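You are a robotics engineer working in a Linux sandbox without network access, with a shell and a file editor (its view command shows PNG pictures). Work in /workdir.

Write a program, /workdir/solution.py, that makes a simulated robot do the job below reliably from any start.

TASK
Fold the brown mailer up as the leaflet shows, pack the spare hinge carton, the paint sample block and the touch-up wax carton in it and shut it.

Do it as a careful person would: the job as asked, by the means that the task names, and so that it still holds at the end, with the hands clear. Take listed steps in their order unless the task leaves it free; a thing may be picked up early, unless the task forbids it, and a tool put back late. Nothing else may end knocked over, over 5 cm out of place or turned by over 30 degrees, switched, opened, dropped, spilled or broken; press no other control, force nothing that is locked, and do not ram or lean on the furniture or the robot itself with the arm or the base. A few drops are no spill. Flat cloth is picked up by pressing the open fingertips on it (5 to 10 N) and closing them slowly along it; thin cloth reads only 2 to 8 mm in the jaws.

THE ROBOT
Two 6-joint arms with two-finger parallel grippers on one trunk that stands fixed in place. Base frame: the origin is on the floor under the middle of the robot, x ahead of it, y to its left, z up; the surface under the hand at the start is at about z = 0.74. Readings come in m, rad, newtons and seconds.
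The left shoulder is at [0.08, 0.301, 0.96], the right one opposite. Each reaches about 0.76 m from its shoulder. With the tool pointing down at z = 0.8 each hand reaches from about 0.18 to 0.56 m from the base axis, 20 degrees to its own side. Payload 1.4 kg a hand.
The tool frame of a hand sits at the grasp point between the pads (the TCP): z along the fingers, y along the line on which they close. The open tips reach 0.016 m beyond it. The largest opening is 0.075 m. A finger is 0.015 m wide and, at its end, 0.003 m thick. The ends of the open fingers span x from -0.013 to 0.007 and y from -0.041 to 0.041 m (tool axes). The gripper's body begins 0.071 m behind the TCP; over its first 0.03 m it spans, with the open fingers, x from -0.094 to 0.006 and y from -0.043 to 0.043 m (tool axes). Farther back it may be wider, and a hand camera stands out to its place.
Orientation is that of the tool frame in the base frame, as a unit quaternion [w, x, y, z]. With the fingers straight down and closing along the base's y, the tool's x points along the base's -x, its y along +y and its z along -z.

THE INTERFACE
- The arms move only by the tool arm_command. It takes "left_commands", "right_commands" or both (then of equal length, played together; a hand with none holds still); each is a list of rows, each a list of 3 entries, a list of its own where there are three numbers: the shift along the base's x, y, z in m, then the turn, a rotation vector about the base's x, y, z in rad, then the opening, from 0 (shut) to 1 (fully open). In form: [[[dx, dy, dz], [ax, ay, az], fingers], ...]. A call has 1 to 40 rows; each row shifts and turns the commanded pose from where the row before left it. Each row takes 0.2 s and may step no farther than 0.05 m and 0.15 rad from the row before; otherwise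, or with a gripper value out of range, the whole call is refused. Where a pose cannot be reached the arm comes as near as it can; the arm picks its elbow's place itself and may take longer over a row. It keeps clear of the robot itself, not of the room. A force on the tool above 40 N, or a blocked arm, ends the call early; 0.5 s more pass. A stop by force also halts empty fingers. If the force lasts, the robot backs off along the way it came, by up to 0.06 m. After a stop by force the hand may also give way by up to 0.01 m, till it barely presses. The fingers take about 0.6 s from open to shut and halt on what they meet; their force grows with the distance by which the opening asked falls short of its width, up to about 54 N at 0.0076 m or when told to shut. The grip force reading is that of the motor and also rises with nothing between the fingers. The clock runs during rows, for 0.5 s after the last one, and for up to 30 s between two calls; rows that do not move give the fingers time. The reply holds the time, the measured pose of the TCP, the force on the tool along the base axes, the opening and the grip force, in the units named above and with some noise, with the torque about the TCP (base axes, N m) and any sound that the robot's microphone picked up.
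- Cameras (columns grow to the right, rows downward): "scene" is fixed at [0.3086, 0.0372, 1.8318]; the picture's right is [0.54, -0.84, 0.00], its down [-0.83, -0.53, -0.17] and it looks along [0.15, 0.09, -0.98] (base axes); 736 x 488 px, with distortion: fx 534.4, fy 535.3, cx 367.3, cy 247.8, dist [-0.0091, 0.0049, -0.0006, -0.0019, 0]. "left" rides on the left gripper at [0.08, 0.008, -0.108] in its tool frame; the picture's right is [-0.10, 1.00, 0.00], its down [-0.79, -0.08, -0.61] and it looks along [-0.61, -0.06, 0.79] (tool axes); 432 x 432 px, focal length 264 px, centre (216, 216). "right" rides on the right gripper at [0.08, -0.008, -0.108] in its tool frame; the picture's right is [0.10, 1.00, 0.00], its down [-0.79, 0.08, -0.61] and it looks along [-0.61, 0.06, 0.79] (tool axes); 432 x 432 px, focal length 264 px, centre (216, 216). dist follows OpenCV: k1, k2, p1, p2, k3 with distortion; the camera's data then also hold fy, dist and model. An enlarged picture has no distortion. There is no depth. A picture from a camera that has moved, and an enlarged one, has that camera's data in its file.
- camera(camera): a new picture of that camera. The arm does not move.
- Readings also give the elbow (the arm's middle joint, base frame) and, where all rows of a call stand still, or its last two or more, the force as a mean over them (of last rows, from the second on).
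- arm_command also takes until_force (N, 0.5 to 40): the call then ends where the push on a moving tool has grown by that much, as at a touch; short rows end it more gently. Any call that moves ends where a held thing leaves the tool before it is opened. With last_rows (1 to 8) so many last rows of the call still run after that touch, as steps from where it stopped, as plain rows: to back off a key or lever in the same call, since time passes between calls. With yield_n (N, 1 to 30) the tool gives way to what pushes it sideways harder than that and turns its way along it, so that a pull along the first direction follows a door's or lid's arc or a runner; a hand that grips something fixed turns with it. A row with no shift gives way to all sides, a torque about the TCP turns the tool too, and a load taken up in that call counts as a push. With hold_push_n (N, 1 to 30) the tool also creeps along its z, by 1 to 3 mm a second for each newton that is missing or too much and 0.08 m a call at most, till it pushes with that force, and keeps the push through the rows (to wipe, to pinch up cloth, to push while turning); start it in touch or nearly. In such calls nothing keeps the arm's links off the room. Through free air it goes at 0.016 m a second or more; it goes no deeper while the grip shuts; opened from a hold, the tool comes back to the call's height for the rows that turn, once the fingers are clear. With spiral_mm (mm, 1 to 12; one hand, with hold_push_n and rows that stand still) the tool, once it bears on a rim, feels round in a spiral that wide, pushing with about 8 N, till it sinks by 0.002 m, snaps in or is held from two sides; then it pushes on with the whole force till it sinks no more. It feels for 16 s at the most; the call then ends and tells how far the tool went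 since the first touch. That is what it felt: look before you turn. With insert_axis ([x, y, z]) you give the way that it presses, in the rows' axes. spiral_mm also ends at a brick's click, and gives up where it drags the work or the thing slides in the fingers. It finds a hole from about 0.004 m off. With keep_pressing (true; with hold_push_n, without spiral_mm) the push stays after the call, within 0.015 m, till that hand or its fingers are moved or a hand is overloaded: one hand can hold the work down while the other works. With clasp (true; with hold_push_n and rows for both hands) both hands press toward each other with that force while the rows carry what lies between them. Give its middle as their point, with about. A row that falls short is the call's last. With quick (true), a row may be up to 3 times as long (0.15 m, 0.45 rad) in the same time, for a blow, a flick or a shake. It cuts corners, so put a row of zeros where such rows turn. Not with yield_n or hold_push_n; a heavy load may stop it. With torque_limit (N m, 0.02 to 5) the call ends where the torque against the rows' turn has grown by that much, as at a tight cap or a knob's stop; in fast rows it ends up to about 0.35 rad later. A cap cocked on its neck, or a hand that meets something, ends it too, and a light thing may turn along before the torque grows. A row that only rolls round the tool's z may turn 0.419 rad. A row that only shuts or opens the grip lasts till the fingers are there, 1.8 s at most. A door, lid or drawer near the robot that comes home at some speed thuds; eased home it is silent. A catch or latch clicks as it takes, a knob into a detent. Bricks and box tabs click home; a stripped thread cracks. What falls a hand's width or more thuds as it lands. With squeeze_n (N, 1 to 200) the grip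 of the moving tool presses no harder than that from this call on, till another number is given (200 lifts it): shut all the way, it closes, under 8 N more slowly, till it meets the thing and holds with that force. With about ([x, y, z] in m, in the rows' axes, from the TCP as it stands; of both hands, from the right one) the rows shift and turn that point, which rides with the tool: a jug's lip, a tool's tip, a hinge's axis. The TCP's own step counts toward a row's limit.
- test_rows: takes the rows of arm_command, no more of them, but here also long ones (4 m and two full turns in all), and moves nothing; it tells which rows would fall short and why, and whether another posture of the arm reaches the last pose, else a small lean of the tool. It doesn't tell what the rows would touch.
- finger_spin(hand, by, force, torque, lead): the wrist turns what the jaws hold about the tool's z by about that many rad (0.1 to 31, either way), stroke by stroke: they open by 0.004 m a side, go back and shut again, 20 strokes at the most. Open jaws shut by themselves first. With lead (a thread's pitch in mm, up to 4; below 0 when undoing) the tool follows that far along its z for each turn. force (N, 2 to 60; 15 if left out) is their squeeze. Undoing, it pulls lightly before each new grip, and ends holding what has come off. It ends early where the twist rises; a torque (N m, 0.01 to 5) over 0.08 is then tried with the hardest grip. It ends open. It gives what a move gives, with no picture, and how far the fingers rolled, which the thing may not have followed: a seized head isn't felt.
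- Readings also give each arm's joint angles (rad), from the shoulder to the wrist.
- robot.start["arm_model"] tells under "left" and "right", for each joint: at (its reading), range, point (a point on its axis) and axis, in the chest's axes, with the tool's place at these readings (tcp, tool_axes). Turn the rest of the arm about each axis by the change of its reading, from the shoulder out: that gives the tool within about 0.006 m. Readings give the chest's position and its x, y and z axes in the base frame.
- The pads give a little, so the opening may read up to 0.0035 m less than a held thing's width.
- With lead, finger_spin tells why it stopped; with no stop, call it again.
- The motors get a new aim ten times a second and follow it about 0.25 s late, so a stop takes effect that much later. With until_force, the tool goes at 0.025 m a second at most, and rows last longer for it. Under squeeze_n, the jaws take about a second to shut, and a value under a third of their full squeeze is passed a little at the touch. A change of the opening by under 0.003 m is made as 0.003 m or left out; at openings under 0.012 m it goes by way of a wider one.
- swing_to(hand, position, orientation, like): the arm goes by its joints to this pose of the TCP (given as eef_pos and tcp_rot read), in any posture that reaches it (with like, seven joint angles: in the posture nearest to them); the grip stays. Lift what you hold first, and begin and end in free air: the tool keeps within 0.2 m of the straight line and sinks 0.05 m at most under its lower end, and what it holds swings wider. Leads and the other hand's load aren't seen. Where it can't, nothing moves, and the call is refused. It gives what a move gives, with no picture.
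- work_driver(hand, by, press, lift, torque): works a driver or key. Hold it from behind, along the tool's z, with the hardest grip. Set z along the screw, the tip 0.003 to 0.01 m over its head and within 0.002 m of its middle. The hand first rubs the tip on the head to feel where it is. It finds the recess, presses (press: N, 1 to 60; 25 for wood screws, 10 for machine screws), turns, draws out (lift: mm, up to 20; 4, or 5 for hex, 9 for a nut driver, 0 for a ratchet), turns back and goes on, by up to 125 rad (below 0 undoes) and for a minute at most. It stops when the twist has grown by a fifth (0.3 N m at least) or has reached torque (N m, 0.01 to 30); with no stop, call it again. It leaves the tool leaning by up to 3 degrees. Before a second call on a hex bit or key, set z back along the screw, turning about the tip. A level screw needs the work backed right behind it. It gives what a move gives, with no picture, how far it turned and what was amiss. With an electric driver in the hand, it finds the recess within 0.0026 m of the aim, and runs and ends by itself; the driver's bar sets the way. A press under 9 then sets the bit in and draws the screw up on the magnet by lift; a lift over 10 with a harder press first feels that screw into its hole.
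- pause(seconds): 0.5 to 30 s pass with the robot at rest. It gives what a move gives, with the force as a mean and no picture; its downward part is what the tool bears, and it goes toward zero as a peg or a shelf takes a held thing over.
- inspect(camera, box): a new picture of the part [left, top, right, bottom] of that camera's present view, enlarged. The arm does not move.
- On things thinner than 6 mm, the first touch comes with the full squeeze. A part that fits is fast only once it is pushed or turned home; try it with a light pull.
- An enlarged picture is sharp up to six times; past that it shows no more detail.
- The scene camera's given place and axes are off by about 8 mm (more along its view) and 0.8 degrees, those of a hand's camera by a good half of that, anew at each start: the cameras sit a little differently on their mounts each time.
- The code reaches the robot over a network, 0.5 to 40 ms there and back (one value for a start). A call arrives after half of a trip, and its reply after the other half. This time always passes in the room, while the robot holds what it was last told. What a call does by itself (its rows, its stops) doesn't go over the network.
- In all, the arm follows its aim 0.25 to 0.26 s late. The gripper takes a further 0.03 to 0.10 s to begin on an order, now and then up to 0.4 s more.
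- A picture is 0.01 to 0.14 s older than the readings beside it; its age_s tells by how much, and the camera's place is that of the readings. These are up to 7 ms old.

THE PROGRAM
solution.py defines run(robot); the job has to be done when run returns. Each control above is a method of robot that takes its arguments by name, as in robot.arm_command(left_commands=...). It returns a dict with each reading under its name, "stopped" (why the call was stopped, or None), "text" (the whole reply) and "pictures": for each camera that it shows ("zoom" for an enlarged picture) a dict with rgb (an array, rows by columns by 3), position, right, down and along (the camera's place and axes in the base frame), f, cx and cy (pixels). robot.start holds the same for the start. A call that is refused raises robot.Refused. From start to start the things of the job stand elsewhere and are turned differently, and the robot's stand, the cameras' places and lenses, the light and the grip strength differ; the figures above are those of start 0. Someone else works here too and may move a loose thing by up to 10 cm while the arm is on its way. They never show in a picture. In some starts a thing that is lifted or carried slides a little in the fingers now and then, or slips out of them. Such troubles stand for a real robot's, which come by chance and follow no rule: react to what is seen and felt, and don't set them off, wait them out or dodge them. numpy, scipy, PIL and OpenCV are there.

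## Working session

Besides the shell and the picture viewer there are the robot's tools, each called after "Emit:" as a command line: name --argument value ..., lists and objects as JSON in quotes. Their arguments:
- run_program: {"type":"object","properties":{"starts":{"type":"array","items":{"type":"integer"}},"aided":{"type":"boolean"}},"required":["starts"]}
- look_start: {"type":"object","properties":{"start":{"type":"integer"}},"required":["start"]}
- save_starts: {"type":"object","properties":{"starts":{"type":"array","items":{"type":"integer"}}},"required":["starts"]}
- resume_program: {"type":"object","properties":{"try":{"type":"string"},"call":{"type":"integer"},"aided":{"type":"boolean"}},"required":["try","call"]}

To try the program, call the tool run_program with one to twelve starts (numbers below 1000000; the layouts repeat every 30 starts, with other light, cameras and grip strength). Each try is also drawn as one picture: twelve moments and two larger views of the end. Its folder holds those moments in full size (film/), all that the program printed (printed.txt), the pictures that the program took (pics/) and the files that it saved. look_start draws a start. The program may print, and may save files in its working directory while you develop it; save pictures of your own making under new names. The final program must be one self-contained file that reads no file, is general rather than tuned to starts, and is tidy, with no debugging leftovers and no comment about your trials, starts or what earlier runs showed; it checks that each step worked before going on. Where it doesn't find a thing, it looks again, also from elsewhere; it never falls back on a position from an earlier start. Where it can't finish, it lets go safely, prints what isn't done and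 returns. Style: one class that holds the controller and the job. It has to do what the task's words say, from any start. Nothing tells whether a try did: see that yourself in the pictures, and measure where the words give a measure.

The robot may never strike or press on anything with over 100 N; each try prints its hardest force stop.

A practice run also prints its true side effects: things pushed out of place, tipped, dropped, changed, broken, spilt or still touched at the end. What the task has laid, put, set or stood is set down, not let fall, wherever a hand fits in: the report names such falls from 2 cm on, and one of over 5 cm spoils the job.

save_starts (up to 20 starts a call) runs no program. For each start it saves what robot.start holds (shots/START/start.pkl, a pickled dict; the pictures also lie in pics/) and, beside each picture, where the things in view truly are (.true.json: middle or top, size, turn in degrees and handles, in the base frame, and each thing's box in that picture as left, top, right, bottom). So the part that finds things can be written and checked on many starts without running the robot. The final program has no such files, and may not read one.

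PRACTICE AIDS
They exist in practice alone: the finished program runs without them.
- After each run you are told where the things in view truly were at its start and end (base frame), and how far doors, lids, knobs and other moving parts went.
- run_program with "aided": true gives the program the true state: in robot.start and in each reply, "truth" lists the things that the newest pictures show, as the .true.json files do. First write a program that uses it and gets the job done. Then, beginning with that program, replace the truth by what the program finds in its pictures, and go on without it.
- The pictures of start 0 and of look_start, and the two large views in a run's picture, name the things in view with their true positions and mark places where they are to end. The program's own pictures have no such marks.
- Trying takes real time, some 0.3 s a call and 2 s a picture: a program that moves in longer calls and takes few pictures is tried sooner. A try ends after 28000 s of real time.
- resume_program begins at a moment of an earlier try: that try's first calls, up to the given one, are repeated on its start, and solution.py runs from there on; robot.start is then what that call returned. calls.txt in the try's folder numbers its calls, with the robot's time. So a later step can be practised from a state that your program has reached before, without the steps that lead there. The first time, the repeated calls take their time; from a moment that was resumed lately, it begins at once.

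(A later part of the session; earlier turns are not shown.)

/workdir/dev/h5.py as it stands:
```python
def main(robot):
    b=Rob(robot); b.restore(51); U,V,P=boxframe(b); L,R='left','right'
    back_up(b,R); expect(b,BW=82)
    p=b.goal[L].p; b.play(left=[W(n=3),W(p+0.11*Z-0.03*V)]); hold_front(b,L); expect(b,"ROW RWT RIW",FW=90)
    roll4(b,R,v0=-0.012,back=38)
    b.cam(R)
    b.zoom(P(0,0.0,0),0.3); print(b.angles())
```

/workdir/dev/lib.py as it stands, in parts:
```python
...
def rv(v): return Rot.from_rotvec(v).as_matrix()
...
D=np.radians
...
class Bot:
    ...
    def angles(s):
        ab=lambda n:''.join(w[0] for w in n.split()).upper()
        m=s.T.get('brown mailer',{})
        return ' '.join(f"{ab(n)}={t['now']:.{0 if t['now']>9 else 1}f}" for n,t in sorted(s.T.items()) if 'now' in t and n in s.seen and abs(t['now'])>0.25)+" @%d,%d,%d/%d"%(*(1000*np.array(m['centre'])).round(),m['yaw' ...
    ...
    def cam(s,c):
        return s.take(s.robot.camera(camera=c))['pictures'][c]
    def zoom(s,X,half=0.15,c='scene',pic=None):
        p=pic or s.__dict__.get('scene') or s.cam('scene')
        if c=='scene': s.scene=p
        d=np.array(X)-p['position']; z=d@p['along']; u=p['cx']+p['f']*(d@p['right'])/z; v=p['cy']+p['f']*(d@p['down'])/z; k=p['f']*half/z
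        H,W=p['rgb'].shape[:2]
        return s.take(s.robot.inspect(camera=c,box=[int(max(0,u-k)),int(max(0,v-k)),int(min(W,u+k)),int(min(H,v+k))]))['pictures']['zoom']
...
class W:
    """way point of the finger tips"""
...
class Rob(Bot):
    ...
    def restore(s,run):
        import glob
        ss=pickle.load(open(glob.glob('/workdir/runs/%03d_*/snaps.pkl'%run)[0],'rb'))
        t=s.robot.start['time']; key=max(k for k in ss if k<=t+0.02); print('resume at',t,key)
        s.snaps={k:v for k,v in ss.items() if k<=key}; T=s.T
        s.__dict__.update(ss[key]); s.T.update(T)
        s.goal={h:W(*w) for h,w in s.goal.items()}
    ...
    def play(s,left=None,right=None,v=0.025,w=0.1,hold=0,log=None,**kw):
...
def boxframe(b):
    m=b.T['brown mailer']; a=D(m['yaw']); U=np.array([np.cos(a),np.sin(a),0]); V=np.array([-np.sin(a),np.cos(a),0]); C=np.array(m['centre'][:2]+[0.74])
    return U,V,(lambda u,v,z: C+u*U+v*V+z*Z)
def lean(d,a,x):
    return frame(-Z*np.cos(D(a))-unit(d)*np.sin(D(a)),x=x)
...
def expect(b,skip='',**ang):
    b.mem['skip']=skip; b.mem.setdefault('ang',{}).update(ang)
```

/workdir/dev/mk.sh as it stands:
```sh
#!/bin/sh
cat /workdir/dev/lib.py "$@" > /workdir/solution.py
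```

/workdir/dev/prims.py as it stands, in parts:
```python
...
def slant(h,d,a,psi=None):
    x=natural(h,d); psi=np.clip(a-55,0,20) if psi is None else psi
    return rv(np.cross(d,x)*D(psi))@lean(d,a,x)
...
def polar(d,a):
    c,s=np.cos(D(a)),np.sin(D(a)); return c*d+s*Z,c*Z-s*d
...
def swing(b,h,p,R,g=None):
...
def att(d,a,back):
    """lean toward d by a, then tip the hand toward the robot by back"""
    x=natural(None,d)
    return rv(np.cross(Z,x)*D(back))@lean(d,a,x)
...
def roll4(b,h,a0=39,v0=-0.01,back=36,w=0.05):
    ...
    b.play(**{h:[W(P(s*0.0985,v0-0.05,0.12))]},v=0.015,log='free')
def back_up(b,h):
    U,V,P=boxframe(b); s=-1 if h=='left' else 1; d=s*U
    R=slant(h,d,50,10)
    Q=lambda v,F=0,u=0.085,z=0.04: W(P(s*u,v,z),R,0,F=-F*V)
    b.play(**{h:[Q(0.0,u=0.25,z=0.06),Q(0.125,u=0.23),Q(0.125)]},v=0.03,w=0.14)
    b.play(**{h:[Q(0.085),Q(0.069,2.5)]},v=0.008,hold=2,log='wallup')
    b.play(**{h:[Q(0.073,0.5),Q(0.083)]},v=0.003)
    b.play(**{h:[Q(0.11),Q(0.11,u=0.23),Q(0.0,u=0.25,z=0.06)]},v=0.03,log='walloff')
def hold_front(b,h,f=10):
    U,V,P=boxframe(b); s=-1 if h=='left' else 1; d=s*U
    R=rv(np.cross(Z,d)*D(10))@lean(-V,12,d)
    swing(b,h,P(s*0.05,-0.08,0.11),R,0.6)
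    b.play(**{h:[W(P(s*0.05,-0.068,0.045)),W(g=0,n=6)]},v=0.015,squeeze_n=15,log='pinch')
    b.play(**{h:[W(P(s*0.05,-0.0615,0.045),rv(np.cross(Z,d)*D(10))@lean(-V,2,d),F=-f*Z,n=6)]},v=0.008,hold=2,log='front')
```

```bash
cd /workdir && python3 - <<'E'
s=open('dev/prims.py').read()
i=s.rindex('def back_up')
t=s[i:].replace('slant(h,d,50,10)','slant(h,d,50,-6)').replace('s*0.05,','s*0.065,').replace('D(10))','D(16))')
open('dev/prims.py','w').write(s[:i]+t)
E
sh dev/mk.sh dev/prims.py dev/h5.py && python3 dev/dry.py 16 311.5 | cut -c1-220
```

```text
4
lines;
IKtight None right -0.01 3
IK None right 0.043 [-0.1076  1.4444  0.4349  1.4419  0.7323 -0.3496] [ 0.5321 -0.2254  0.784 ] [-0.1066  0.7586 -0.6428]
halted
| last: ['IK None righ', 'halted']
```

```bash
cd /workdir && python3 - <<'E'
s=open('dev/prims.py').read()
i=s.rindex('def back_up')
t=s[i:].replace('slant(h,d,50,-6)','slant(h,d,42,10)').replace('0.125','0.115').replace('z=0.04)','z=0.045)')
open('dev/prims.py','w').write(s[:i]+t)
E
sh dev/mk.sh dev/prims.py dev/h5.py && python3 dev/dry.py 16 311.5 | cut -c1-220
```

```text
28
lines;
IK~ back_up:438 r.body/RLW=3@12 of 12
IK~ wallup r.fing/RLW=0@2 r.body/RLW=0@1 r.fing/BW=0@3 r.fing/L=0@3 r.fing/RBE=0@3 r.tip/BW=0@4 r.tip/RBE=2@6 r.motor/RLW=1@5 r.plate/BW=0@6 r.plate/L=5@6 r.plate/RBE=2@6 r.plate/RLW=6@6 of 6
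IK~ back_up:440 r.tip/BW=0@1 r.tip/RBE=3@1 r.fing/BW=0@3 r.fing/L=1@3 r.fing/RBE=0@1 r.fing/RLW=0@1 r.plate/BW=2@1 r.plate/L=6@1 r.plate/RBE=4@1 r.plate/RLW=7@1 r.body/RLW=0@1 r.motor/RLW=0@2 of 6
IK~ walloff r.fing/RLW=3@1 r.body/RLW=0@1 of 10
IK~ main:451 l.fing/B=6@1 l.plate/LLW=7@1 l.body/L=7@1 l.body/LFE=0@1 l.body/LLW=4@1 l.wrist/L=5@1 l.wrist/TF=0@1 of 8
IK~ pinch l.tip/FW=0@6 l.fing/FW=1@6 l.plate/FW=1@6 of 11
IK~ front l.tip/FW=0@1 l.fing/FW=0@1 l.plate/FW=0@1 of 6
IK~ down r.tip/RFE=0@5 r.fing/RFE=3@11 of 11
IK~ down2 r.tip/RFE=0@1 r.fing/RFE=1@3 r.plate/RFE=2@6 of 6
IK~ pinch r.tip/RFE=0@1 r.fing/RFE=0@1 r.plate/RFE=0@2 r.fing/FW=6@8 of 8
IK~ press r.tip/RFE=0@1 r.fing/FW=6@1 r.fing/RFE=0@1 r.plate/RFE=2@1 of 4
IK~ free r.tip/RFE=0@1 r.fing/FW=6@1 r.fing/RFE=0@1 r.plate/RFE=2@1 of 7
| last: ['free[353.0] ', ' @424,5,741/']
```

```bash
cd /workdir && cat >> dev/prims.py <<'E'
def hold_in(b,h,u=-0.035,v=0.012,f=15):
    U,V,P=boxframe(b); s=1 if h=='left' else -1
    R=att(-s*U,12,30); p=P(s*u,v,0.003)
    swing(b,h,p-0.045*V+0.1*Z,R,0)
    b.play(**{h:[W(p+0.025*Z-0.006*V),W(p,n=3),W(F=-f*Z,n=3)]},v=0.02,log='hold')
def leave_in(b,h):
    U,V,P=boxframe(b); p=b.goal[h].p
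    b.play(**{h:[W(n=3),W(p+0.025*Z-0.006*V),W(p-0.045*V+0.1*Z)]},v=0.02)
E
cat > dev/h5.py <<'E'
def main(robot):
    b=Rob(robot); b.restore(51); U,V,P=boxframe(b); L,R='left','right'
    leave_in(b,L); hold_in(b,L)
    back_up(b,R); expect(b,BW=87)
    leave_in(b,L); hold_front(b,L); expect(b,"ROW RWT RIW",FW=90)
    roll4(b,R,v0=-0.012,back=38)
    b.cam(R)
    b.zoom(P(0,0.0,0),0.3); print(b.angles())
E
sh dev/mk.sh dev/prims.py dev/h5.py && python3 dev/dry.py 16 311.5 | cut -c1-160 | grep -v -E "wallup|back_up|RFE"
```

```text
31
lines;
IK~ leave_in:455 l.fing/B=6@1 l.body/LFE=0@1 of 10
IK~ hold l.fing/B=6@8 of 11
IK~ walloff r.fing/RLW=3@1 r.body/RLW=0@1 of 10
IK~ leave_in:455 l.fing/B=6@1 l.plate/L=2@1 l.body/L=0@1 l.body/LLW=0@1 l.wrist/TF=0@1 of 10
IK~ pinch l.tip/FW=0@6 l.fing/FW=1@6 l.plate/FW=1@6 of 11
IK~ front l.tip/FW=0@1 l.fing/FW=0@1 l.plate/FW=0@1 of 6
| last: ['free[359.5] ', ' @424,5,741/']
```

```bash
cd /workdir && cat > dev/h5.py <<'E'
def main(robot):
    b=Rob(robot); b.restore(51); U,V,P=boxframe(b); L,R='left','right'
    leave_in(b,L); hold_front(b,L); expect(b,FW=90)
    back_up(b,R); expect(b,"ROW RWT RIW",BW=83)
    roll4(b,R,v0=-0.012,back=38)
    b.cam(R)
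    b.zoom(P(0,0.0,0),0.3); print(b.angles())
E
sh dev/mk.sh dev/prims.py dev/h5.py && python3 dev/dry.py 16 311.5 | cut -c1-160 | grep -v -E "wallup|back_up|RFE"
```

```text
28
lines;
IK~ leave_in:455 l.fing/B=6@1 l.body/LFE=0@1 of 10
IK~ pinch l.tip/FW=0@6 l.fing/FW=1@6 l.plate/FW=1@6 of 11
IK~ front l.tip/FW=0@1 l.fing/FW=0@1 l.plate/FW=0@1 of 6
IK~ walloff r.fing/RLW=3@1 r.body/RLW=0@1 of 10
| last: ['free[353.4] ', ' @424,5,741/']
```

Emit:
resume_program --try "051_start16" --call 108 --aided true

```text
start 16: the program ran to its end; ended at 325 s after 4 calls; force stops 0; side effects: spares front is still touched; picture: runs/053_start16/film.png
truly, at the start (base frame, m): brown mailer middle [0.429, -0.071, 0.741], turned 0.0 degrees; spare hinge carton middle [0.408, 0.501, 0.75], turned -63.0 degrees; brown mailer inside top [0.429, -0.067, 0.743], turned 0.0 degrees; paint sample block middle [0.252, 0.528, 0.748], turned -93.0 degrees; touch-up wax carton middle [0.399, -0.301, 0.749], turned 15.0 degrees; brown mailer left wall top middle [0.257, -0.071, 0.741], turned to 0.0 degrees (shut 90.0, open 0.0); brown mailer left outer wall middle [0.293, -0.071, 0.741], turned to 0.0 degrees (shut 90.0, open 0.0); brown mailer left inner wall middle [0.222, -0.071, 0.741], turned to 0.0 degrees (shut 90.0, open 0.0); brown mailer left back ear middle [0.301, 0.021, 0.741], turned to 0.0 degrees (shut 90.0, open 0.0); brown mailer left front ear middle [0.302, -0.164, 0.741], turned to -0.0 degrees (shut 90.0, open 0.0); brown mailer back wall middle [0.429, 0.023, 0.741], turned to -0.0 degrees (shut 90.0, open 0.0); brown mailer left lid wing middle [0.312, 0.116, 0.741], turned to 0.0 degrees (shut 90.0, open 0.0); brown mailer front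 wall middle [0.429, -0.165, 0.741], turned to 0.0 degrees (shut 90.0, open 0.0); brown mailer lid middle [0.429, 0.115, 0.741], turned to -0.0 degrees (shut 90.0, open 0.0); brown mailer right outer wall middle [0.565, -0.071, 0.741], turned to 0.0 degrees (shut 90.0, open 0.0); brown mailer right back ear middle [0.556, 0.022, 0.741], turned to 0.0 degrees (shut 90.0, open 0.0)
truly, at the end (base frame, m): brown mailer middle [0.426, 0.01, 0.742], turned -82.0 degrees; spare hinge carton middle [0.408, 0.501, 0.75], turned -63.0 degrees; brown mailer inside top [0.429, 0.011, 0.743], turned -82.0 degrees; paint sample block middle [0.252, 0.528, 0.748], turned -93.0 degrees; touch-up wax carton middle [0.322, -0.439, 0.749], turned 9.0 degrees; brown mailer right inner wall middle [0.45, -0.172, 0.807], turned to 1.3 degrees (shut 90.0, open 0.0); brown mailer left front ear middle [0.378, 0.109, 0.773], turned to 81.8 degrees (shut 90.0, open 0.0); brown mailer front wall middle [0.364, 0.002, 0.774], turned to 89.6 degrees (shut 90.0, open 0.0); brown mailer right wall top middle [0.446, -0.146, 0.784], turned to 1.3 degrees (shut 90.0, open 0.0); brown mailer left outer wall middle [0.408, 0.145, 0.742], turned to 0.4 degrees (shut 90.0, open 0.0); brown mailer right outer wall middle [0.442, -0.118, 0.762], turned to 37.9 degrees (shut 90.0, open 0.0); brown mailer left back ear middle [0.458, 0.123, 0.78], turned to 73.5 degrees (shut 90.0, open 0.0); brown mailer right front ear middle [0.405, -0.095, 0.773], turned to 87.3 degrees (shut 90.0, open 0.0); brown mailer left wall top middle [0.403, 0.181, 0.742], turned to -0.0 degrees (shut 90.0, open 0.0); brown mailer right back ear middle [0.485, -0.086, 0.78], turned to 83.4 degrees (shut 90.0, open 0.0);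 brown mailer back wall middle [0.498, 0.02, 0.772], turned to 69.9 degrees (shut 90.0, open 0.0)
truly, parts that move: brown mailer left wall top turns from 90 (shut) to 0 (open) degrees: 0 at the start, 0 to 0 on the way, -0 at the end; brown mailer left outer wall turns from 90 (shut) to 0 (open) degrees: 0 at the start, 0 to 0.8 on the way, 0.4 at the end; brown mailer left inner wall turns from 90 (shut) to 0 (open) degrees: 0 at the start, 0 to 0 on the way, -0 at the end; brown mailer left back ear turns from 90 (shut) to 0 (open) degrees: 0 at the start, 0 to 73.6 on the way, 73.5 at the end; brown mailer left front ear turns from 90 (shut) to 0 (open) degrees: -0 at the start, -0 to 81.9 on the way, 81.8 at the end; brown mailer back wall turns from 90 (shut) to 0 (open) degrees: -0 at the start, -0 to 69.9 on the way, 69.9 at the end; brown mailer left lid wing turns from 90 (shut) to 0 (open) degrees: 0 at the start, 0 to 0 on the way, 0 at the end; brown mailer front wall turns from 90 (shut) to 0 (open) degrees: 0 at the start, 0 to 89.6 on the way, 89.6 at the end
resume at 311.5 311.5
pinch[323.3] l: e[ 0 -2 -2] F[ 0 -1  4] w2.7 FW=80 LBE=74 LFE=82 LOW=0.4 RBE=83 RFE=87 RIW=1.3 ROW=38 RWT=1.3 @426,10,742/-82
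front[325.4] l: e[-1  0 -3] F[-3  2  9] w2.9 BW=70 FW=90 LBE=74 LFE=82 LOW=0.4 RBE=83 RFE=87 RIW=1.3 ROW=38 RWT=1.3 @426,10,742/-82
IKtight None right -0.02 2
IK None right 0.055 [0.2192 1.6906 0.0349 1.3584 0.8657 0.3329] [ 0.5517 -0.0582  0.78  ] [ 0.0234  0.6687 -0.7431]
halted
```

```bash
cd /workdir && tail -1 runs/053_start16/calls.txt; cat >> dev/prims.py <<'E'
def fake(b,c,yaw):
    if type(b.robot).__name__=='Fake': b.T['brown mailer'].update(centre=[*c,0.741],yaw=yaw)
def square(b,h,to,yaw=-90,f=10):
    U,V,P=boxframe(b); c=P(0,0,0); a=(yaw-b.T['brown mailer']['yaw']+180)%360-180
    p,R=b.goal[h].p,b.goal[h].R; to=np.array([*to,0.74])
    b.play(**{h:[W(n=2)]+[W(c+k*(to-c)+rv(Z*D(a*k))@(p-c),rv(Z*D(a*k))@R) for k in np.linspace(0,1,4)[1:]]+[W(F=-f*Z,n=3)]},v=0.012,w=0.06,hold=1,log='square')
    fake(b,to[:2],yaw)
E
cat > dev/h5.py <<'E'
def main(robot):
    b=Rob(robot); b.restore(53); U,V,P=boxframe(b); L,R='left','right'
    square(b,L,(0.395,-0.01)); expect(b,FW=90)
    back_up(b,R); expect(b,"ROW RWT RIW",BW=83)
    roll4(b,R,v0=-0.012,back=38)
    b.cam(R)
    b.zoom(P(0,0.0,0),0.3); print(b.angles())
E
sh dev/mk.sh dev/prims.py dev/h5.py && python3 dev/dry.py 16 325.4 | cut -c1-160 | grep -v -E "wallup|back_up|RFE"
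```

```text
112 325.4 s arm_command
26
lines;
IK~ square l.tip/FW=0@1 l.fing/FW=0@1 l.plate/FW=0@3 of 8
IK~ walloff r.fing/RLW=3@1 r.body/RLW=0@1 of 10
IKtight free right -1 0.192
| last: ['free[358.8] ', ' @395,-10,74']
```

Emit:
resume_program --try "053_start16" --call 112 --aided true

```text
start 16: the program ran to its end; ended at 355 s after 15 calls; force stops 0; side effects: spares front is still touched; spares right side is still touched; spares right inner is still touched; picture: runs/054_start16/film.png
truly, at the start (base frame, m): brown mailer middle [0.429, -0.071, 0.741], turned 0.0 degrees; spare hinge carton middle [0.408, 0.501, 0.75], turned -63.0 degrees; brown mailer inside top [0.429, -0.067, 0.743], turned 0.0 degrees; paint sample block middle [0.252, 0.528, 0.748], turned -93.0 degrees; touch-up wax carton middle [0.399, -0.301, 0.749], turned 15.0 degrees; brown mailer left wall top middle [0.257, -0.071, 0.741], turned to 0.0 degrees (shut 90.0, open 0.0); brown mailer left outer wall middle [0.293, -0.071, 0.741], turned to 0.0 degrees (shut 90.0, open 0.0); brown mailer left inner wall middle [0.222, -0.071, 0.741], turned to 0.0 degrees (shut 90.0, open 0.0); brown mailer left back ear middle [0.301, 0.021, 0.741], turned to 0.0 degrees (shut 90.0, open 0.0); brown mailer left front ear middle [0.302, -0.164, 0.741], turned to -0.0 degrees (shut 90.0, open 0.0); brown mailer back wall middle [0.429, 0.023, 0.741], turned to -0.0 degrees (shut 90.0, open 0.0); brown mailer left lid wing middle [0.312, 0.116, 0.741], turned to 0.0 degrees (shut 90.0, open 0.0); brown mailer front wall middle [0.429, -0.165, 0.741], turned to 0.0 degrees (shut 90.0, open 0.0); brown mailer lid middle [0.429, 0.115, 0.741], turned to -0.0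 degrees (shut 90.0, open 0.0); brown mailer right outer wall middle [0.565, -0.071, 0.741], turned to 0.0 degrees (shut 90.0, open 0.0); brown mailer right back ear middle [0.556, 0.022, 0.741], turned to 0.0 degrees (shut 90.0, open 0.0)
truly, at the end (base frame, m): brown mailer middle [0.392, -0.007, 0.742], turned -92.0 degrees; spare hinge carton middle [0.408, 0.501, 0.75], turned -63.0 degrees; paint sample block middle [0.252, 0.528, 0.748], turned -93.0 degrees; touch-up wax carton middle [0.322, -0.439, 0.749], turned 9.0 degrees; brown mailer right front ear middle [0.353, -0.106, 0.774], turned to 89.6 degrees (shut 90.0, open 0.0); brown mailer right outer wall middle [0.388, -0.11, 0.774], turned to 89.9 degrees (shut 90.0, open 0.0); brown mailer right inner wall middle [0.388, -0.104, 0.777], turned to 110.1 degrees (shut 90.0, open 0.0); brown mailer left front ear middle [0.361, 0.098, 0.774], turned to 81.8 degrees (shut 90.0, open 0.0); brown mailer right wall top middle [0.388, -0.107, 0.808], turned to 70.0 degrees (shut 90.0, open 0.0); brown mailer right back ear middle [0.426, -0.109, 0.776], turned to 89.6 degrees (shut 90.0, open 0.0); brown mailer front wall middle [0.329, -0.004, 0.774], turned to 88.0 degrees (shut 90.0, open 0.0); brown mailer left outer wall middle [0.397, 0.129, 0.742], turned to 0.2 degrees (shut 90.0, open 0.0); brown mailer left back ear middle [0.435, 0.099, 0.776], turned to 73.5 degrees (shut 90.0, open 0.0); brown mailer left wall top middle [0.399, 0.165, 0.742], turned to -0.0 degrees (shut 90.0, open 0.0); brown mailer right lid wing middle [0.45, -0.126, 0.867], turned to 1.1 degrees (shut 90.0, open 0.0); brown mailer back wall middle [0.457, -0.01, 0.774], turned to 83.1 degrees (shut 90.0, open 0.0)
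truly, parts that move: brown mailer left wall top turns from 90 (shut) to 0 (open) degrees: 0 at the start, 0 to 0 on the way, -0 at the end; brown mailer left outer wall turns from 90 (shut) to 0 (open) degrees: 0 at the start, 0 to 0.8 on the way, 0.2 at the end; brown mailer left inner wall turns from 90 (shut) to 0 (open) degrees: 0 at the start, 0 to 0 on the way, -0 at the end; brown mailer left back ear turns from 90 (shut) to 0 (open) degrees: 0 at the start, 0 to 73.6 on the way, 73.5 at the end; brown mailer left front ear turns from 90 (shut) to 0 (open) degrees: -0 at the start, -0 to 81.9 on the way, 81.8 at the end; brown mailer back wall turns from 90 (shut) to 0 (open) degrees: -0 at the start, -0 to 89 on the way, 83.1 at the end; brown mailer left lid wing turns from 90 (shut) to 0 (open) degrees: 0 at the start, 0 to 1.3 on the way, 1.3 at the end; brown mailer front wall turns from 90 (shut) to 0 (open) degrees: 0 at the start, 0 to 89.6 on the way, 88 at the end
resume at 325.4 325.4
square[327.8] l: e[-2  4 -2] F[ 3 -2  7] w2.7 FW=89 LBE=74 LFE=82 RBE=83 RFE=87 RIW=1.3 ROW=42 RWT=1.4 @394,-6,742/-91
wallup[332.8] r: e[-5 -2 -3] F[ 6 -2 -1] BW=89 FW=89 LBE=74 LFE=82 RBE=84 RFE=87 RIW=1.3 RLW=1.1 ROW=37 RWT=1.3 @392,-7,742/-92
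walloff[337.1] r: e[-2  0  0] F[ 2 -1 -1] BW=82 FW=89 LBE=74 LFE=82 LLW=1.3 RIW=1.3 ROW=37 RWT=1.3 @392,-7,742/-92
wall90[342.4] r: e[-7  4 -1] F[ 3 -2 -1] FW=89 LBE=74 LFE=82 RBE=89 RFE=89 RIW=3.2 RLW=1.1 ROW=85 RWT=3.9 @392,-7,742/-92
over[344.9] r: e[-10   6  -2] F[ 1 -1  5] FW=89 LBE=74 LFE=82 RBE=91 RFE=91 RIW=32 RLW=1.1 ROW=90 RWT=52 @392,-7,741/-92
down[348.1] r: e[-2 14  1] F[-1 -4  4] BW=82 FW=89 LBE=74 LFE=82 RBE=94 RFE=97 RIW=58 RLW=1.1 ROW=90 RWT=75 @392,-6,741/-92
down2[350.2] r: e[-9 14 -6] F[-1 -2  2] BW=83 FW=89 LBE=74 LFE=82 RBE=89 RFE=92 RIW=75 ROW=88 RWT=78 @392,-6,742/-92
pinch[353.9] r: e[-9 11 -3] F[1 5 1] w9.2 BW=83 FW=88 LBE=74 LFE=82 RBE=90 RFE=90 RIW=110 ROW=90 RWT=70 @392,-7,742/-92
[] []
NOTE {'right hand out of reach, approached as far as the arm can': "row 3 (row 3: the arm would meet the robot's body; short by 0.004 m and 0.017 rad)"}
STOP None
halted
```

```bash
cd /workdir && grep "353.9" runs/054_start16/calls.txt; cat > dev/h6.py <<'E'
def snd(r): print([l for l in r['text'].splitlines() if 'sound' in l or 'click' in l or 'hear' in l], [k for k in r if 'sound' in k or 'hear' in k])
def main(robot):
    b=Rob(robot); b.restore(54); U,V,P=boxframe(b); L,R='left','right'
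    expect(b,"ROW RWT RIW RFE")
    b.play(right=[W(P(0.0995,-0.005,0.028),att(U,0,30),F=-3*Z)],v=0.005,w=0.04,hold=1,log='turn')
    snd(b.play(right=[W(F=-20*Z,n=4)],hold=3,log='press'))
    snd(b.play(right=[W(F=-30*Z,n=4)],hold=3,log='press'))
    b.cam(R)
    b.play(right=[W(F=-15*Z,n=4)],squeeze_n=8)
    p=b.goal[L].p
    b.play(left=[W(n=2),W(g=0.5,n=4),W(p+0.07*Z)]); swing(b,L,P(-0.2,0,0.1),slant(L,-U,42,10),0)
    Q=lambda v,F=0,u=0.075,z=0.045: W(P(-u,v,z),slant(L,-U,42,10),0,F=-F*V)
    b.play(left=[Q(0.0,u=0.25,z=0.06),Q(0.115,u=0.23),Q(0.115)],v=0.03,w=0.14)
    snd(b.play(left=[Q(0.085),Q(0.069,3)],v=0.008,hold=2,log='wallup'))
    snd(b.play(left=[Q(0.069,6)],v=0.008,hold=2,log='wallup'))
    snd(b.play(right=[W(F=-28*Z,n=4)],hold=3,squeeze_n=20,log='press'))
    b.cam(R)
    b.play(left=[Q(0.073,0.5),Q(0.083),Q(0.11)],v=0.008)
    b.play(right=[W(n=3),W(g=0.5,n=4)],hold=3,log='free')
    b.cam(R)
E
sh dev/mk.sh dev/prims.py dev/h6.py && python3 dev/dry.py 16 353.9 | cut -c1-160 | grep -v -E "wallup|back_up"
```

```text
125 353.9 s arm_command
126 353.9 s camera
25
lines;
IK~ turn r.tip/RBE=5@4 r.plate/RBE=5@4 of 4
IK~ press r.tip/RBE=5@1 r.plate/RBE=5@1 of 4
IK~ press r.tip/RBE=5@1 r.plate/RBE=5@1 of 4
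IK~ main:471 r.tip/RBE=5@1 r.plate/RBE=5@1 of 4
IK~ main:473 l.tip/FW=0@1 l.fing/FW=0@1 l.plate/FW=1@1 of 9
IK~ swing:235 l.body/TF=6@5 of 16
IK~ main:475 l.cam/LLW=4@13 of 13
IK~ press r.tip/RBE=5@1 r.plate/RBE=5@1 of 4
IK~ main:480 l.tip/BW=0@1 l.fing/BW=0@2 l.fing/L=0@2 l.fing/LBE=0@1 l.fing/LLW=0@2 l.body/L=5@1 l.body/LLW=0@1 l.cam/LLW=6@7 of 7
IK~ free r.tip/RBE=5@1 r.plate/RBE=5@1 of 7
| last: ['IK~ free r.t', 'free[379.3] ']
```

Emit:
resume_program --try "054_start16" --call 125 --aided true

```text
start 16: the program ran to its end; ended at 358 s after 3 calls; force stops 0; side effects: spares front is still touched; spares right side is still touched; spares right inner is still touched; picture: runs/055_start16/film.png
truly, at the start (base frame, m): brown mailer middle [0.429, -0.071, 0.741], turned 0.0 degrees; spare hinge carton middle [0.408, 0.501, 0.75], turned -63.0 degrees; brown mailer inside top [0.429, -0.067, 0.743], turned 0.0 degrees; paint sample block middle [0.252, 0.528, 0.748], turned -93.0 degrees; touch-up wax carton middle [0.399, -0.301, 0.749], turned 15.0 degrees; brown mailer left wall top middle [0.257, -0.071, 0.741], turned to 0.0 degrees (shut 90.0, open 0.0); brown mailer left outer wall middle [0.293, -0.071, 0.741], turned to 0.0 degrees (shut 90.0, open 0.0); brown mailer left inner wall middle [0.222, -0.071, 0.741], turned to 0.0 degrees (shut 90.0, open 0.0); brown mailer left back ear middle [0.301, 0.021, 0.741], turned to 0.0 degrees (shut 90.0, open 0.0); brown mailer left front ear middle [0.302, -0.164, 0.741], turned to -0.0 degrees (shut 90.0, open 0.0); brown mailer back wall middle [0.429, 0.023, 0.741], turned to -0.0 degrees (shut 90.0, open 0.0); brown mailer left lid wing middle [0.312, 0.116,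 0.741], turned to 0.0 degrees (shut 90.0, open 0.0); brown mailer front wall middle [0.429, -0.165, 0.741], turned to 0.0 degrees (shut 90.0, open 0.0); brown mailer lid middle [0.429, 0.115, 0.741], turned to -0.0 degrees (shut 90.0, open 0.0); brown mailer right outer wall middle [0.565, -0.071, 0.741], turned to 0.0 degrees (shut 90.0, open 0.0); brown mailer right back ear middle [0.556, 0.022, 0.741], turned to 0.0 degrees (shut 90.0, open 0.0)
truly, at the end (base frame, m): brown mailer middle [0.394, -0.009, 0.741], turned -92.0 degrees; spare hinge carton middle [0.408, 0.501, 0.75], turned -63.0 degrees; paint sample block middle [0.252, 0.528, 0.748], turned -93.0 degrees; touch-up wax carton middle [0.322, -0.439, 0.749], turned 9.0 degrees; brown mailer right front ear middle [0.355, -0.108, 0.774], turned to 89.6 degrees (shut 90.0, open 0.0); brown mailer right outer wall middle [0.39, -0.113, 0.774], turned to 89.9 degrees (shut 90.0, open 0.0); brown mailer right inner wall middle [0.39, -0.106, 0.777], turned to 109.6 degrees (shut 90.0, open 0.0); brown mailer left front ear middle [0.362, 0.095, 0.774], turned to 81.8 degrees (shut 90.0, open 0.0); brown mailer right wall top middle [0.39, -0.109, 0.808], turned to 70.5 degrees (shut 90.0, open 0.0); brown mailer right back ear middle [0.428, -0.111, 0.776], turned to 89.6 degrees (shut 90.0, open 0.0); brown mailer front wall middle [0.331, -0.007, 0.774], turned to 88.0 degrees (shut 90.0, open 0.0); brown mailer left outer wall middle [0.398, 0.126, 0.742], turned to 0.2 degrees (shut 90.0, open 0.0); brown mailer left back ear middle [0.436, 0.097, 0.776], turned to 73.5 degrees (shut 90.0, open 0.0); brown mailer left wall top middle [0.399, 0.162, 0.742], turned to -0.0 degrees (shut 90.0, open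 0.0); brown mailer right lid wing middle [0.453, -0.128, 0.866], turned to 1.1 degrees (shut 90.0, open 0.0); brown mailer back wall middle [0.459, -0.012, 0.774], turned to 83.2 degrees (shut 90.0, open 0.0)
truly, parts that move: brown mailer left wall top turns from 90 (shut) to 0 (open) degrees: 0 at the start, 0 to 0 on the way, -0 at the end; brown mailer left outer wall turns from 90 (shut) to 0 (open) degrees: 0 at the start, 0 to 0.8 on the way, 0.2 at the end; brown mailer left inner wall turns from 90 (shut) to 0 (open) degrees: 0 at the start, 0 to 0 on the way, -0 at the end; brown mailer left back ear turns from 90 (shut) to 0 (open) degrees: 0 at the start, 0 to 73.6 on the way, 73.5 at the end; brown mailer left front ear turns from 90 (shut) to 0 (open) degrees: -0 at the start, -0 to 81.9 on the way, 81.8 at the end; brown mailer back wall turns from 90 (shut) to 0 (open) degrees: -0 at the start, -0 to 89 on the way, 83.2 at the end; brown mailer left lid wing turns from 90 (shut) to 0 (open) degrees: 0 at the start, 0 to 1.3 on the way, 1.3 at the end; brown mailer front wall turns from 90 (shut) to 0 (open) degrees: 0 at the start, 0 to 89.6 on the way, 88 at the end
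resume at 353.9 353.9
turn[355.4] r: e[-14   7  -9] F[-5  1  0] w8.7 FW=88 LBE=74 LFE=82 RBE=90 RFE=90 RIW=110 RLW=1.1 ROW=90 RWT=70 @394,-9,742/-92
press[357.3] r: e[-20   8 -13] F[-2  2 14] w8.7 FW=88 LBE=74 LFE=82 RBE=90 RFE=90 RIW=110 RLW=1.1 ROW=90 RWT=70 @394,-9,741/-92
[] []
NOTE {'right hand out of reach, approached as far as the arm can': "row 3 (row 3: the arm would meet the robot's body; short by 0.009 m and 0.035 rad)"}
STOP None
halted
```

```bash
cd /workdir && python3 - <<'E'
s=open('dev/h6.py').read()
s=s.replace("    snd(b.play(right=[W(F=-20*Z,n=4)],hold=3,log='press'))\n    snd(b.play(right=[W(F=-30*Z,n=4)],hold=3,log='press'))\n    b.cam(R)\n","")
s=s.replace("P(0.0995,-0.005,0.028),att(U,0,30),F=-3*Z","P(0.0995,0.005,0.036),att(U,0,26),F=-3*Z").replace("F=-15*Z","F=-12*Z").replace("F=-28*Z","F=-22*Z")
open('dev/h6.py','w').write(s)
E
sh dev/mk.sh dev/prims.py dev/h6.py && python3 dev/dry.py 16 353.9 | cut -c1-160 | grep -v -E "wallup|back_up|RBE" | head -8
```

```text
19
lines;
IK~ main:470 l.tip/FW=0@1 l.fing/FW=0@1 l.plate/FW=1@1 of 9
IK~ swing:235 l.body/TF=6@5 of 16
IK~ main:472 l.cam/LLW=4@13 of 13
IK~ main:477 l.tip/BW=0@1 l.fing/BW=0@2 l.fing/L=0@2 l.fing/LBE=0@1 l.fing/LLW=0@2 l.body/L=5@1 l.body/LLW=0@1 l.cam/LLW=6@7 of 7
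| last: ['IK~ free r.t', 'free[375.9] ']
```

Emit:
resume_program --try "054_start16" --call 125 --aided true

```text
start 16: the program ran to its end; ended at 377 s after 12 calls; force stops 0; side effects: spares right side is still touched; spares right inner is still touched; picture: runs/056_start16/film.png
truly, at the start (base frame, m): brown mailer middle [0.429, -0.071, 0.741], turned 0.0 degrees; spare hinge carton middle [0.408, 0.501, 0.75], turned -63.0 degrees; brown mailer inside top [0.429, -0.067, 0.743], turned 0.0 degrees; paint sample block middle [0.252, 0.528, 0.748], turned -93.0 degrees; touch-up wax carton middle [0.399, -0.301, 0.749], turned 15.0 degrees; brown mailer left wall top middle [0.257, -0.071, 0.741], turned to 0.0 degrees (shut 90.0, open 0.0); brown mailer left outer wall middle [0.293, -0.071, 0.741], turned to 0.0 degrees (shut 90.0, open 0.0); brown mailer left inner wall middle [0.222, -0.071, 0.741], turned to 0.0 degrees (shut 90.0, open 0.0); brown mailer left back ear middle [0.301, 0.021, 0.741], turned to 0.0 degrees (shut 90.0, open 0.0); brown mailer left front ear middle [0.302, -0.164, 0.741], turned to -0.0 degrees (shut 90.0, open 0.0); brown mailer back wall middle [0.429, 0.023, 0.741], turned to -0.0 degrees (shut 90.0, open 0.0); brown mailer left lid wing middle [0.312, 0.116, 0.741], turned to 0.0 degrees (shut 90.0, open 0.0); brown mailer front wall middle [0.429, -0.165, 0.741], turned to 0.0 degrees (shut 90.0, open 0.0); brown mailer lid middle [0.429, 0.115, 0.741], turned to -0.0 degrees (shut 90.0, open 0.0); brown mailer right outer wall middle [0.565, -0.071, 0.741], turned to 0.0 degrees (shut 90.0, open 0.0); brown mailer right back ear middle [0.556, 0.022, 0.741], turned to 0.0 degrees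 (shut 90.0, open 0.0)
truly, at the end (base frame, m): brown mailer middle [0.392, -0.032, 0.742], turned -88.0 degrees; spare hinge carton middle [0.408, 0.501, 0.75], turned -63.0 degrees; brown mailer inside top [0.396, -0.032, 0.743], turned -88.0 degrees; paint sample block middle [0.252, 0.528, 0.748], turned -93.0 degrees; brown mailer right front ear middle [0.358, -0.133, 0.776], turned to 89.5 degrees (shut 90.0, open 0.0); brown mailer right inner wall middle [0.395, -0.117, 0.781], turned to 93.6 degrees (shut 90.0, open 0.0); brown mailer right outer wall middle [0.395, -0.136, 0.774], turned to 88.5 degrees (shut 90.0, open 0.0); brown mailer right wall top middle [0.395, -0.134, 0.808], turned to 61.2 degrees (shut 90.0, open 0.0); brown mailer right back ear middle [0.433, -0.131, 0.776], turned to 89.3 degrees (shut 90.0, open 0.0); brown mailer left back ear middle [0.429, 0.077, 0.776], turned to 73.5 degrees (shut 90.0, open 0.0); brown mailer left lid wing middle [0.455, 0.086, 0.867], turned to 1.3 degrees (shut 90.0, open 0.0); brown mailer front wall middle [0.328, -0.034, 0.774], turned to 84.1 degrees (shut 90.0, open 0.0); brown mailer back wall middle [0.458, -0.03, 0.774], turned to 82.6 degrees (shut 90.0, open 0.0); brown mailer lid middle [0.459, -0.03, 0.866], turned to 10.2 degrees (shut 90.0, open 0.0); brown mailer left outer wall middle [0.389, 0.104, 0.742], turned to 0.1 degrees (shut 90.0, open 0.0); brown mailer right lid wing middle [0.462, -0.146, 0.867], turned to 1.1 degrees (shut 90.0, open 0.0)
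truly, parts that move: brown mailer left wall top turns from 90 (shut) to 0 (open) degrees: 0 at the start, 0 to 0 on the way, -0 at the end; brown mailer left outer wall turns from 90 (shut) to 0 (open) degrees: 0 at the start, 0 to 1 on the way, 0.1 at the end; brown mailer left inner wall turns from 90 (shut) to 0 (open) degrees: 0 at the start, 0 to 0 on the way, -0 at the end; brown mailer left back ear turns from 90 (shut) to 0 (open) degrees: 0 at the start, 0 to 73.5 on the way, 73.5 at the end; brown mailer left front ear turns from 90 (shut) to 0 (open) degrees: -0 at the start, -0 to 81.8 on the way, 81.8 at the end; brown mailer back wall turns from 90 (shut) to 0 (open) degrees: -0 at the start, -0 to 84.6 on the way, 82.6 at the end; brown mailer left lid wing turns from 90 (shut) to 0 (open) degrees: 0 at the start, 0 to 6 on the way, 1.3 at the end; brown mailer front wall turns from 90 (shut) to 0 (open) degrees: 0 at the start, 0 to 88 on the way, 84.1 at the end
resume at 353.9 353.9
turn[355.8] r: e[-21   2 -14] F[-6  0 -2] w8.8 FW=88 LBE=74 LFE=82 LOW=1.0 RBE=90 RFE=90 RIW=110 RLW=1.1 ROW=90 RWT=70 @397,-15,743/-92 t1
wallup[368.9] l: e[-3  4 -3] F[ 7  1 -1] BW=84 FW=88 LBE=74 LFE=82 LLW=6.0 LOW=0.7 RBE=90 RFE=90 RIW=109 ROW=90 RWT=71 @386,-21,741/-89
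[] []
wallup[370.0] l: e[-9  4 -3] F[ 7  1 -1] BW=84 FW=88 LBE=74 LFE=82 LLW=5.0 LOW=0.6 RBE=90 RFE=90 RIW=108 ROW=90 RWT=72 @384,-22,741/-88
[] []
press[371.9] r: e[-33  -7 -22] F[ 0  1 15] w9.2 BW=85 FW=88 LBE=74 LFE=82 LLW=4.7 LOW=0.6 RBE=90 RFE=90 RIW=108 ROW=90 RWT=72 @383,-22,742/-88
[] []
free[376.6] r: e[-15  -4 -15] F[0 0 0] BW=83 FW=84 LBE=74 LLW=1.3 L=10 RBE=89 RFE=90 RIW=94 ROW=88 RWT=61 @392,-32,742/-88
```

```bash
cd /workdir
cat >> dev/prims.py <<'E'
def hold_ears(b,h,f=18):
    U,V,P=boxframe(b); s=-1 if h=='left' else 1; d=s*U
    R=lean(d,43,-d)
    swing(b,h,P(s*0.16,-0.03,0.13),R,1)
    b.play(**{h:[W(P(s*0.085,0,0.10))]},v=0.02)
    b.cam(h)
    b.play(**{h:[W(P(s*0.085,0,0.068)),W(P(s*0.085,0,0.066),F=-7*Z,n=3)]},v=0.008,hold=1,log='onears')
    b.play(**{h:[W(P(s*0.085,0,0.062),g=g,F=-9*Z,n=1) for g in np.linspace(0.95,0.65,7)]+[W(F=-f*Z,n=3)]},v=0.008,hold=1,log='closed')
    b.cam(h)
def lid_back(b,h,to=-55):
    U,V,P=boxframe(b); s=-1 if h=='left' else 1; d=s*U
    R=att(d,10,52); H=P(s*0.03,0.0615,0.066)
    def Q(a,off,T):
        r,t=polar(V,90+a); return W(H+0.095*r+off*t,R,0,F=-T*t)
    swing(b,h,Q(14,0.04,0).p,R,0)
    b.play(**{h:[Q(a,0.004,3*min(1,(15-a)/20)) for a in np.linspace(14,to,8)]},v=0.012,hold=2,log='lidback')
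    b.play(**{h:[Q(-30,0.004,1),Q(-15,0.004,0),Q(14,0.03,0)]},v=0.02,hold=1,log='lidoff')
def snd(r):
    x=[l for l in r['text'].splitlines() if 'sound' in l or 'click' in l or 'hear' in l]
    if x: print(x,[k for k in r if 'sound' in k or 'hear' in k])
def roll4(b,h,a0=39,v0=-0.005,back=20,w=0.05):
    U,V,P=boxframe(b); s=-1 if h=='left' else 1; d=s*U
    H=P(s*0.1032,v0,0.0015); T=P(s*0.1015,v0,0.067)
    def Q(H,a,rad,la,bk,T,N=0):
        r,t=polar(d,a); R=att(d,la,bk); y=R[:,1]*np.sign(R[:,1]@d)
        return W(H+rad*r-0.004*t+y*w/2,R,w/0.075,F=T*t-N*r)
    def G(uo,z,w,la,F=(0,0,0)):
        R=att(d,la,back); y=R[:,1]*np.sign(R[:,1]@d)
        return W(P(s*uo,v0,z)-y*w/2,R,w/0.075,F=F)
    q=Q(H,a0-4,0.112,45,10,0)
    swing(b,h,q.p+0.05*d+0.08*Z,q.R,q.g)
    b.play(**{h:[W(q.p+0.05*d,q.R,q.g),q]},v=0.02)
    b.play(**{h:[Q(H,a,0.112,45,10,2*(a-a0)/45,N=1.0*(a-a0)/45) for a in np.linspace(a0,90,7)]},v=0.012,hold=2,log='wall90')
    b.play(**{h:[Q(T,a,0.044,45-(a-90)/5,10+(a-90)*(back-10)/70,2+(a-90)/30) for a in range(100,161,10)]},v=0.008,hold=2,log='over')
    b.play(**{h:[G(0.105,0.055,0.048,28,-4*d-2*Z),G(0.105,0.055,0.042,15,-3*d-4*Z),G(0.105,0.05,0.04,5,-3*d-5*Z)]},v=0.005,w=0.06,hold=2,log='down')
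    snd(b.play(**{h:[G(0.105,0.035,0.037,0,-2*d-6*Z)]},v=0.003,hold=2,log='down2'))
    snd(b.play(**{h:[G(0.105,0.03,0.025,0,-5*Z),G(0.105,0.03,0.018,0,-3*Z),G(0.0995,0.03,0,0,-3*Z)]},v=0.003,hold=5,log='pinch',squeeze_n=20))
    b.cam(h)
    snd(b.play(**{h:[W(F=-15*Z,n=4)]},hold=3,log='press'))
    b.play(**{h:[W(n=3),W(g=0.6,n=4)]},v=0.015,hold=2,log='free')
    b.cam(h)
E
cat > dev/h7.py <<'E'
def main(robot):
    b=Rob(robot); b.restore(51); U,V,P=boxframe(b); L,R='left','right'
    leave_in(b,L); hold_ears(b,L); expect(b,'L',FW=90,BW=90)
    p=b.goal[R].p; b.play(right=[W(p+0.05*U),W(p+0.05*U+0.09*Z)])
    lid_back(b,R); expect(b,"ROW RWT RIW RFE RBE",L=-22)
    roll4(b,R)
    b.zoom(P(0,0.0,0),0.3); print(b.angles())
E
sh dev/mk.sh dev/prims.py dev/h7.py && python3 dev/dry.py 16 311.5 | cut -c1-200
```

```text
19
lines;
IK~ leave_in:455 l.fing/B=6@1 l.body/LFE=0@1 of 10
IK~ onears l.plate/LFE=0@4 l.plate/LBE=0@4 l.tip/LFE=4@7 l.fing/LFE=5@7 l.fing/LBE=7@7 of 7
IK~ closed l.tip/LFE=4@1 l.fing/LFE=1@1 l.fing/LBE=3@1 l.plate/LFE=0@1 l.plate/LBE=0@1 of 10
IK~ swing:235 r.plate/RLW=0@8 r.body/TF=0@9 r.plate/TF=0@10 of 14
IK~ lidback r.plate/TF=0@3 r.fing/TF=0@6 r.body/TF=0@8 r.motor/TF=0@12 r.cam/TF=0@15 r.wrist/TF=4@18 of 18
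IK~ lidoff r.body/TF=0@1 r.motor/TF=0@1 r.cam/TF=0@1 r.fing/TF=0@3 r.plate/TF=0@8 of 9
| last: ['free[359.1] ', ' @424,5,741/']
```

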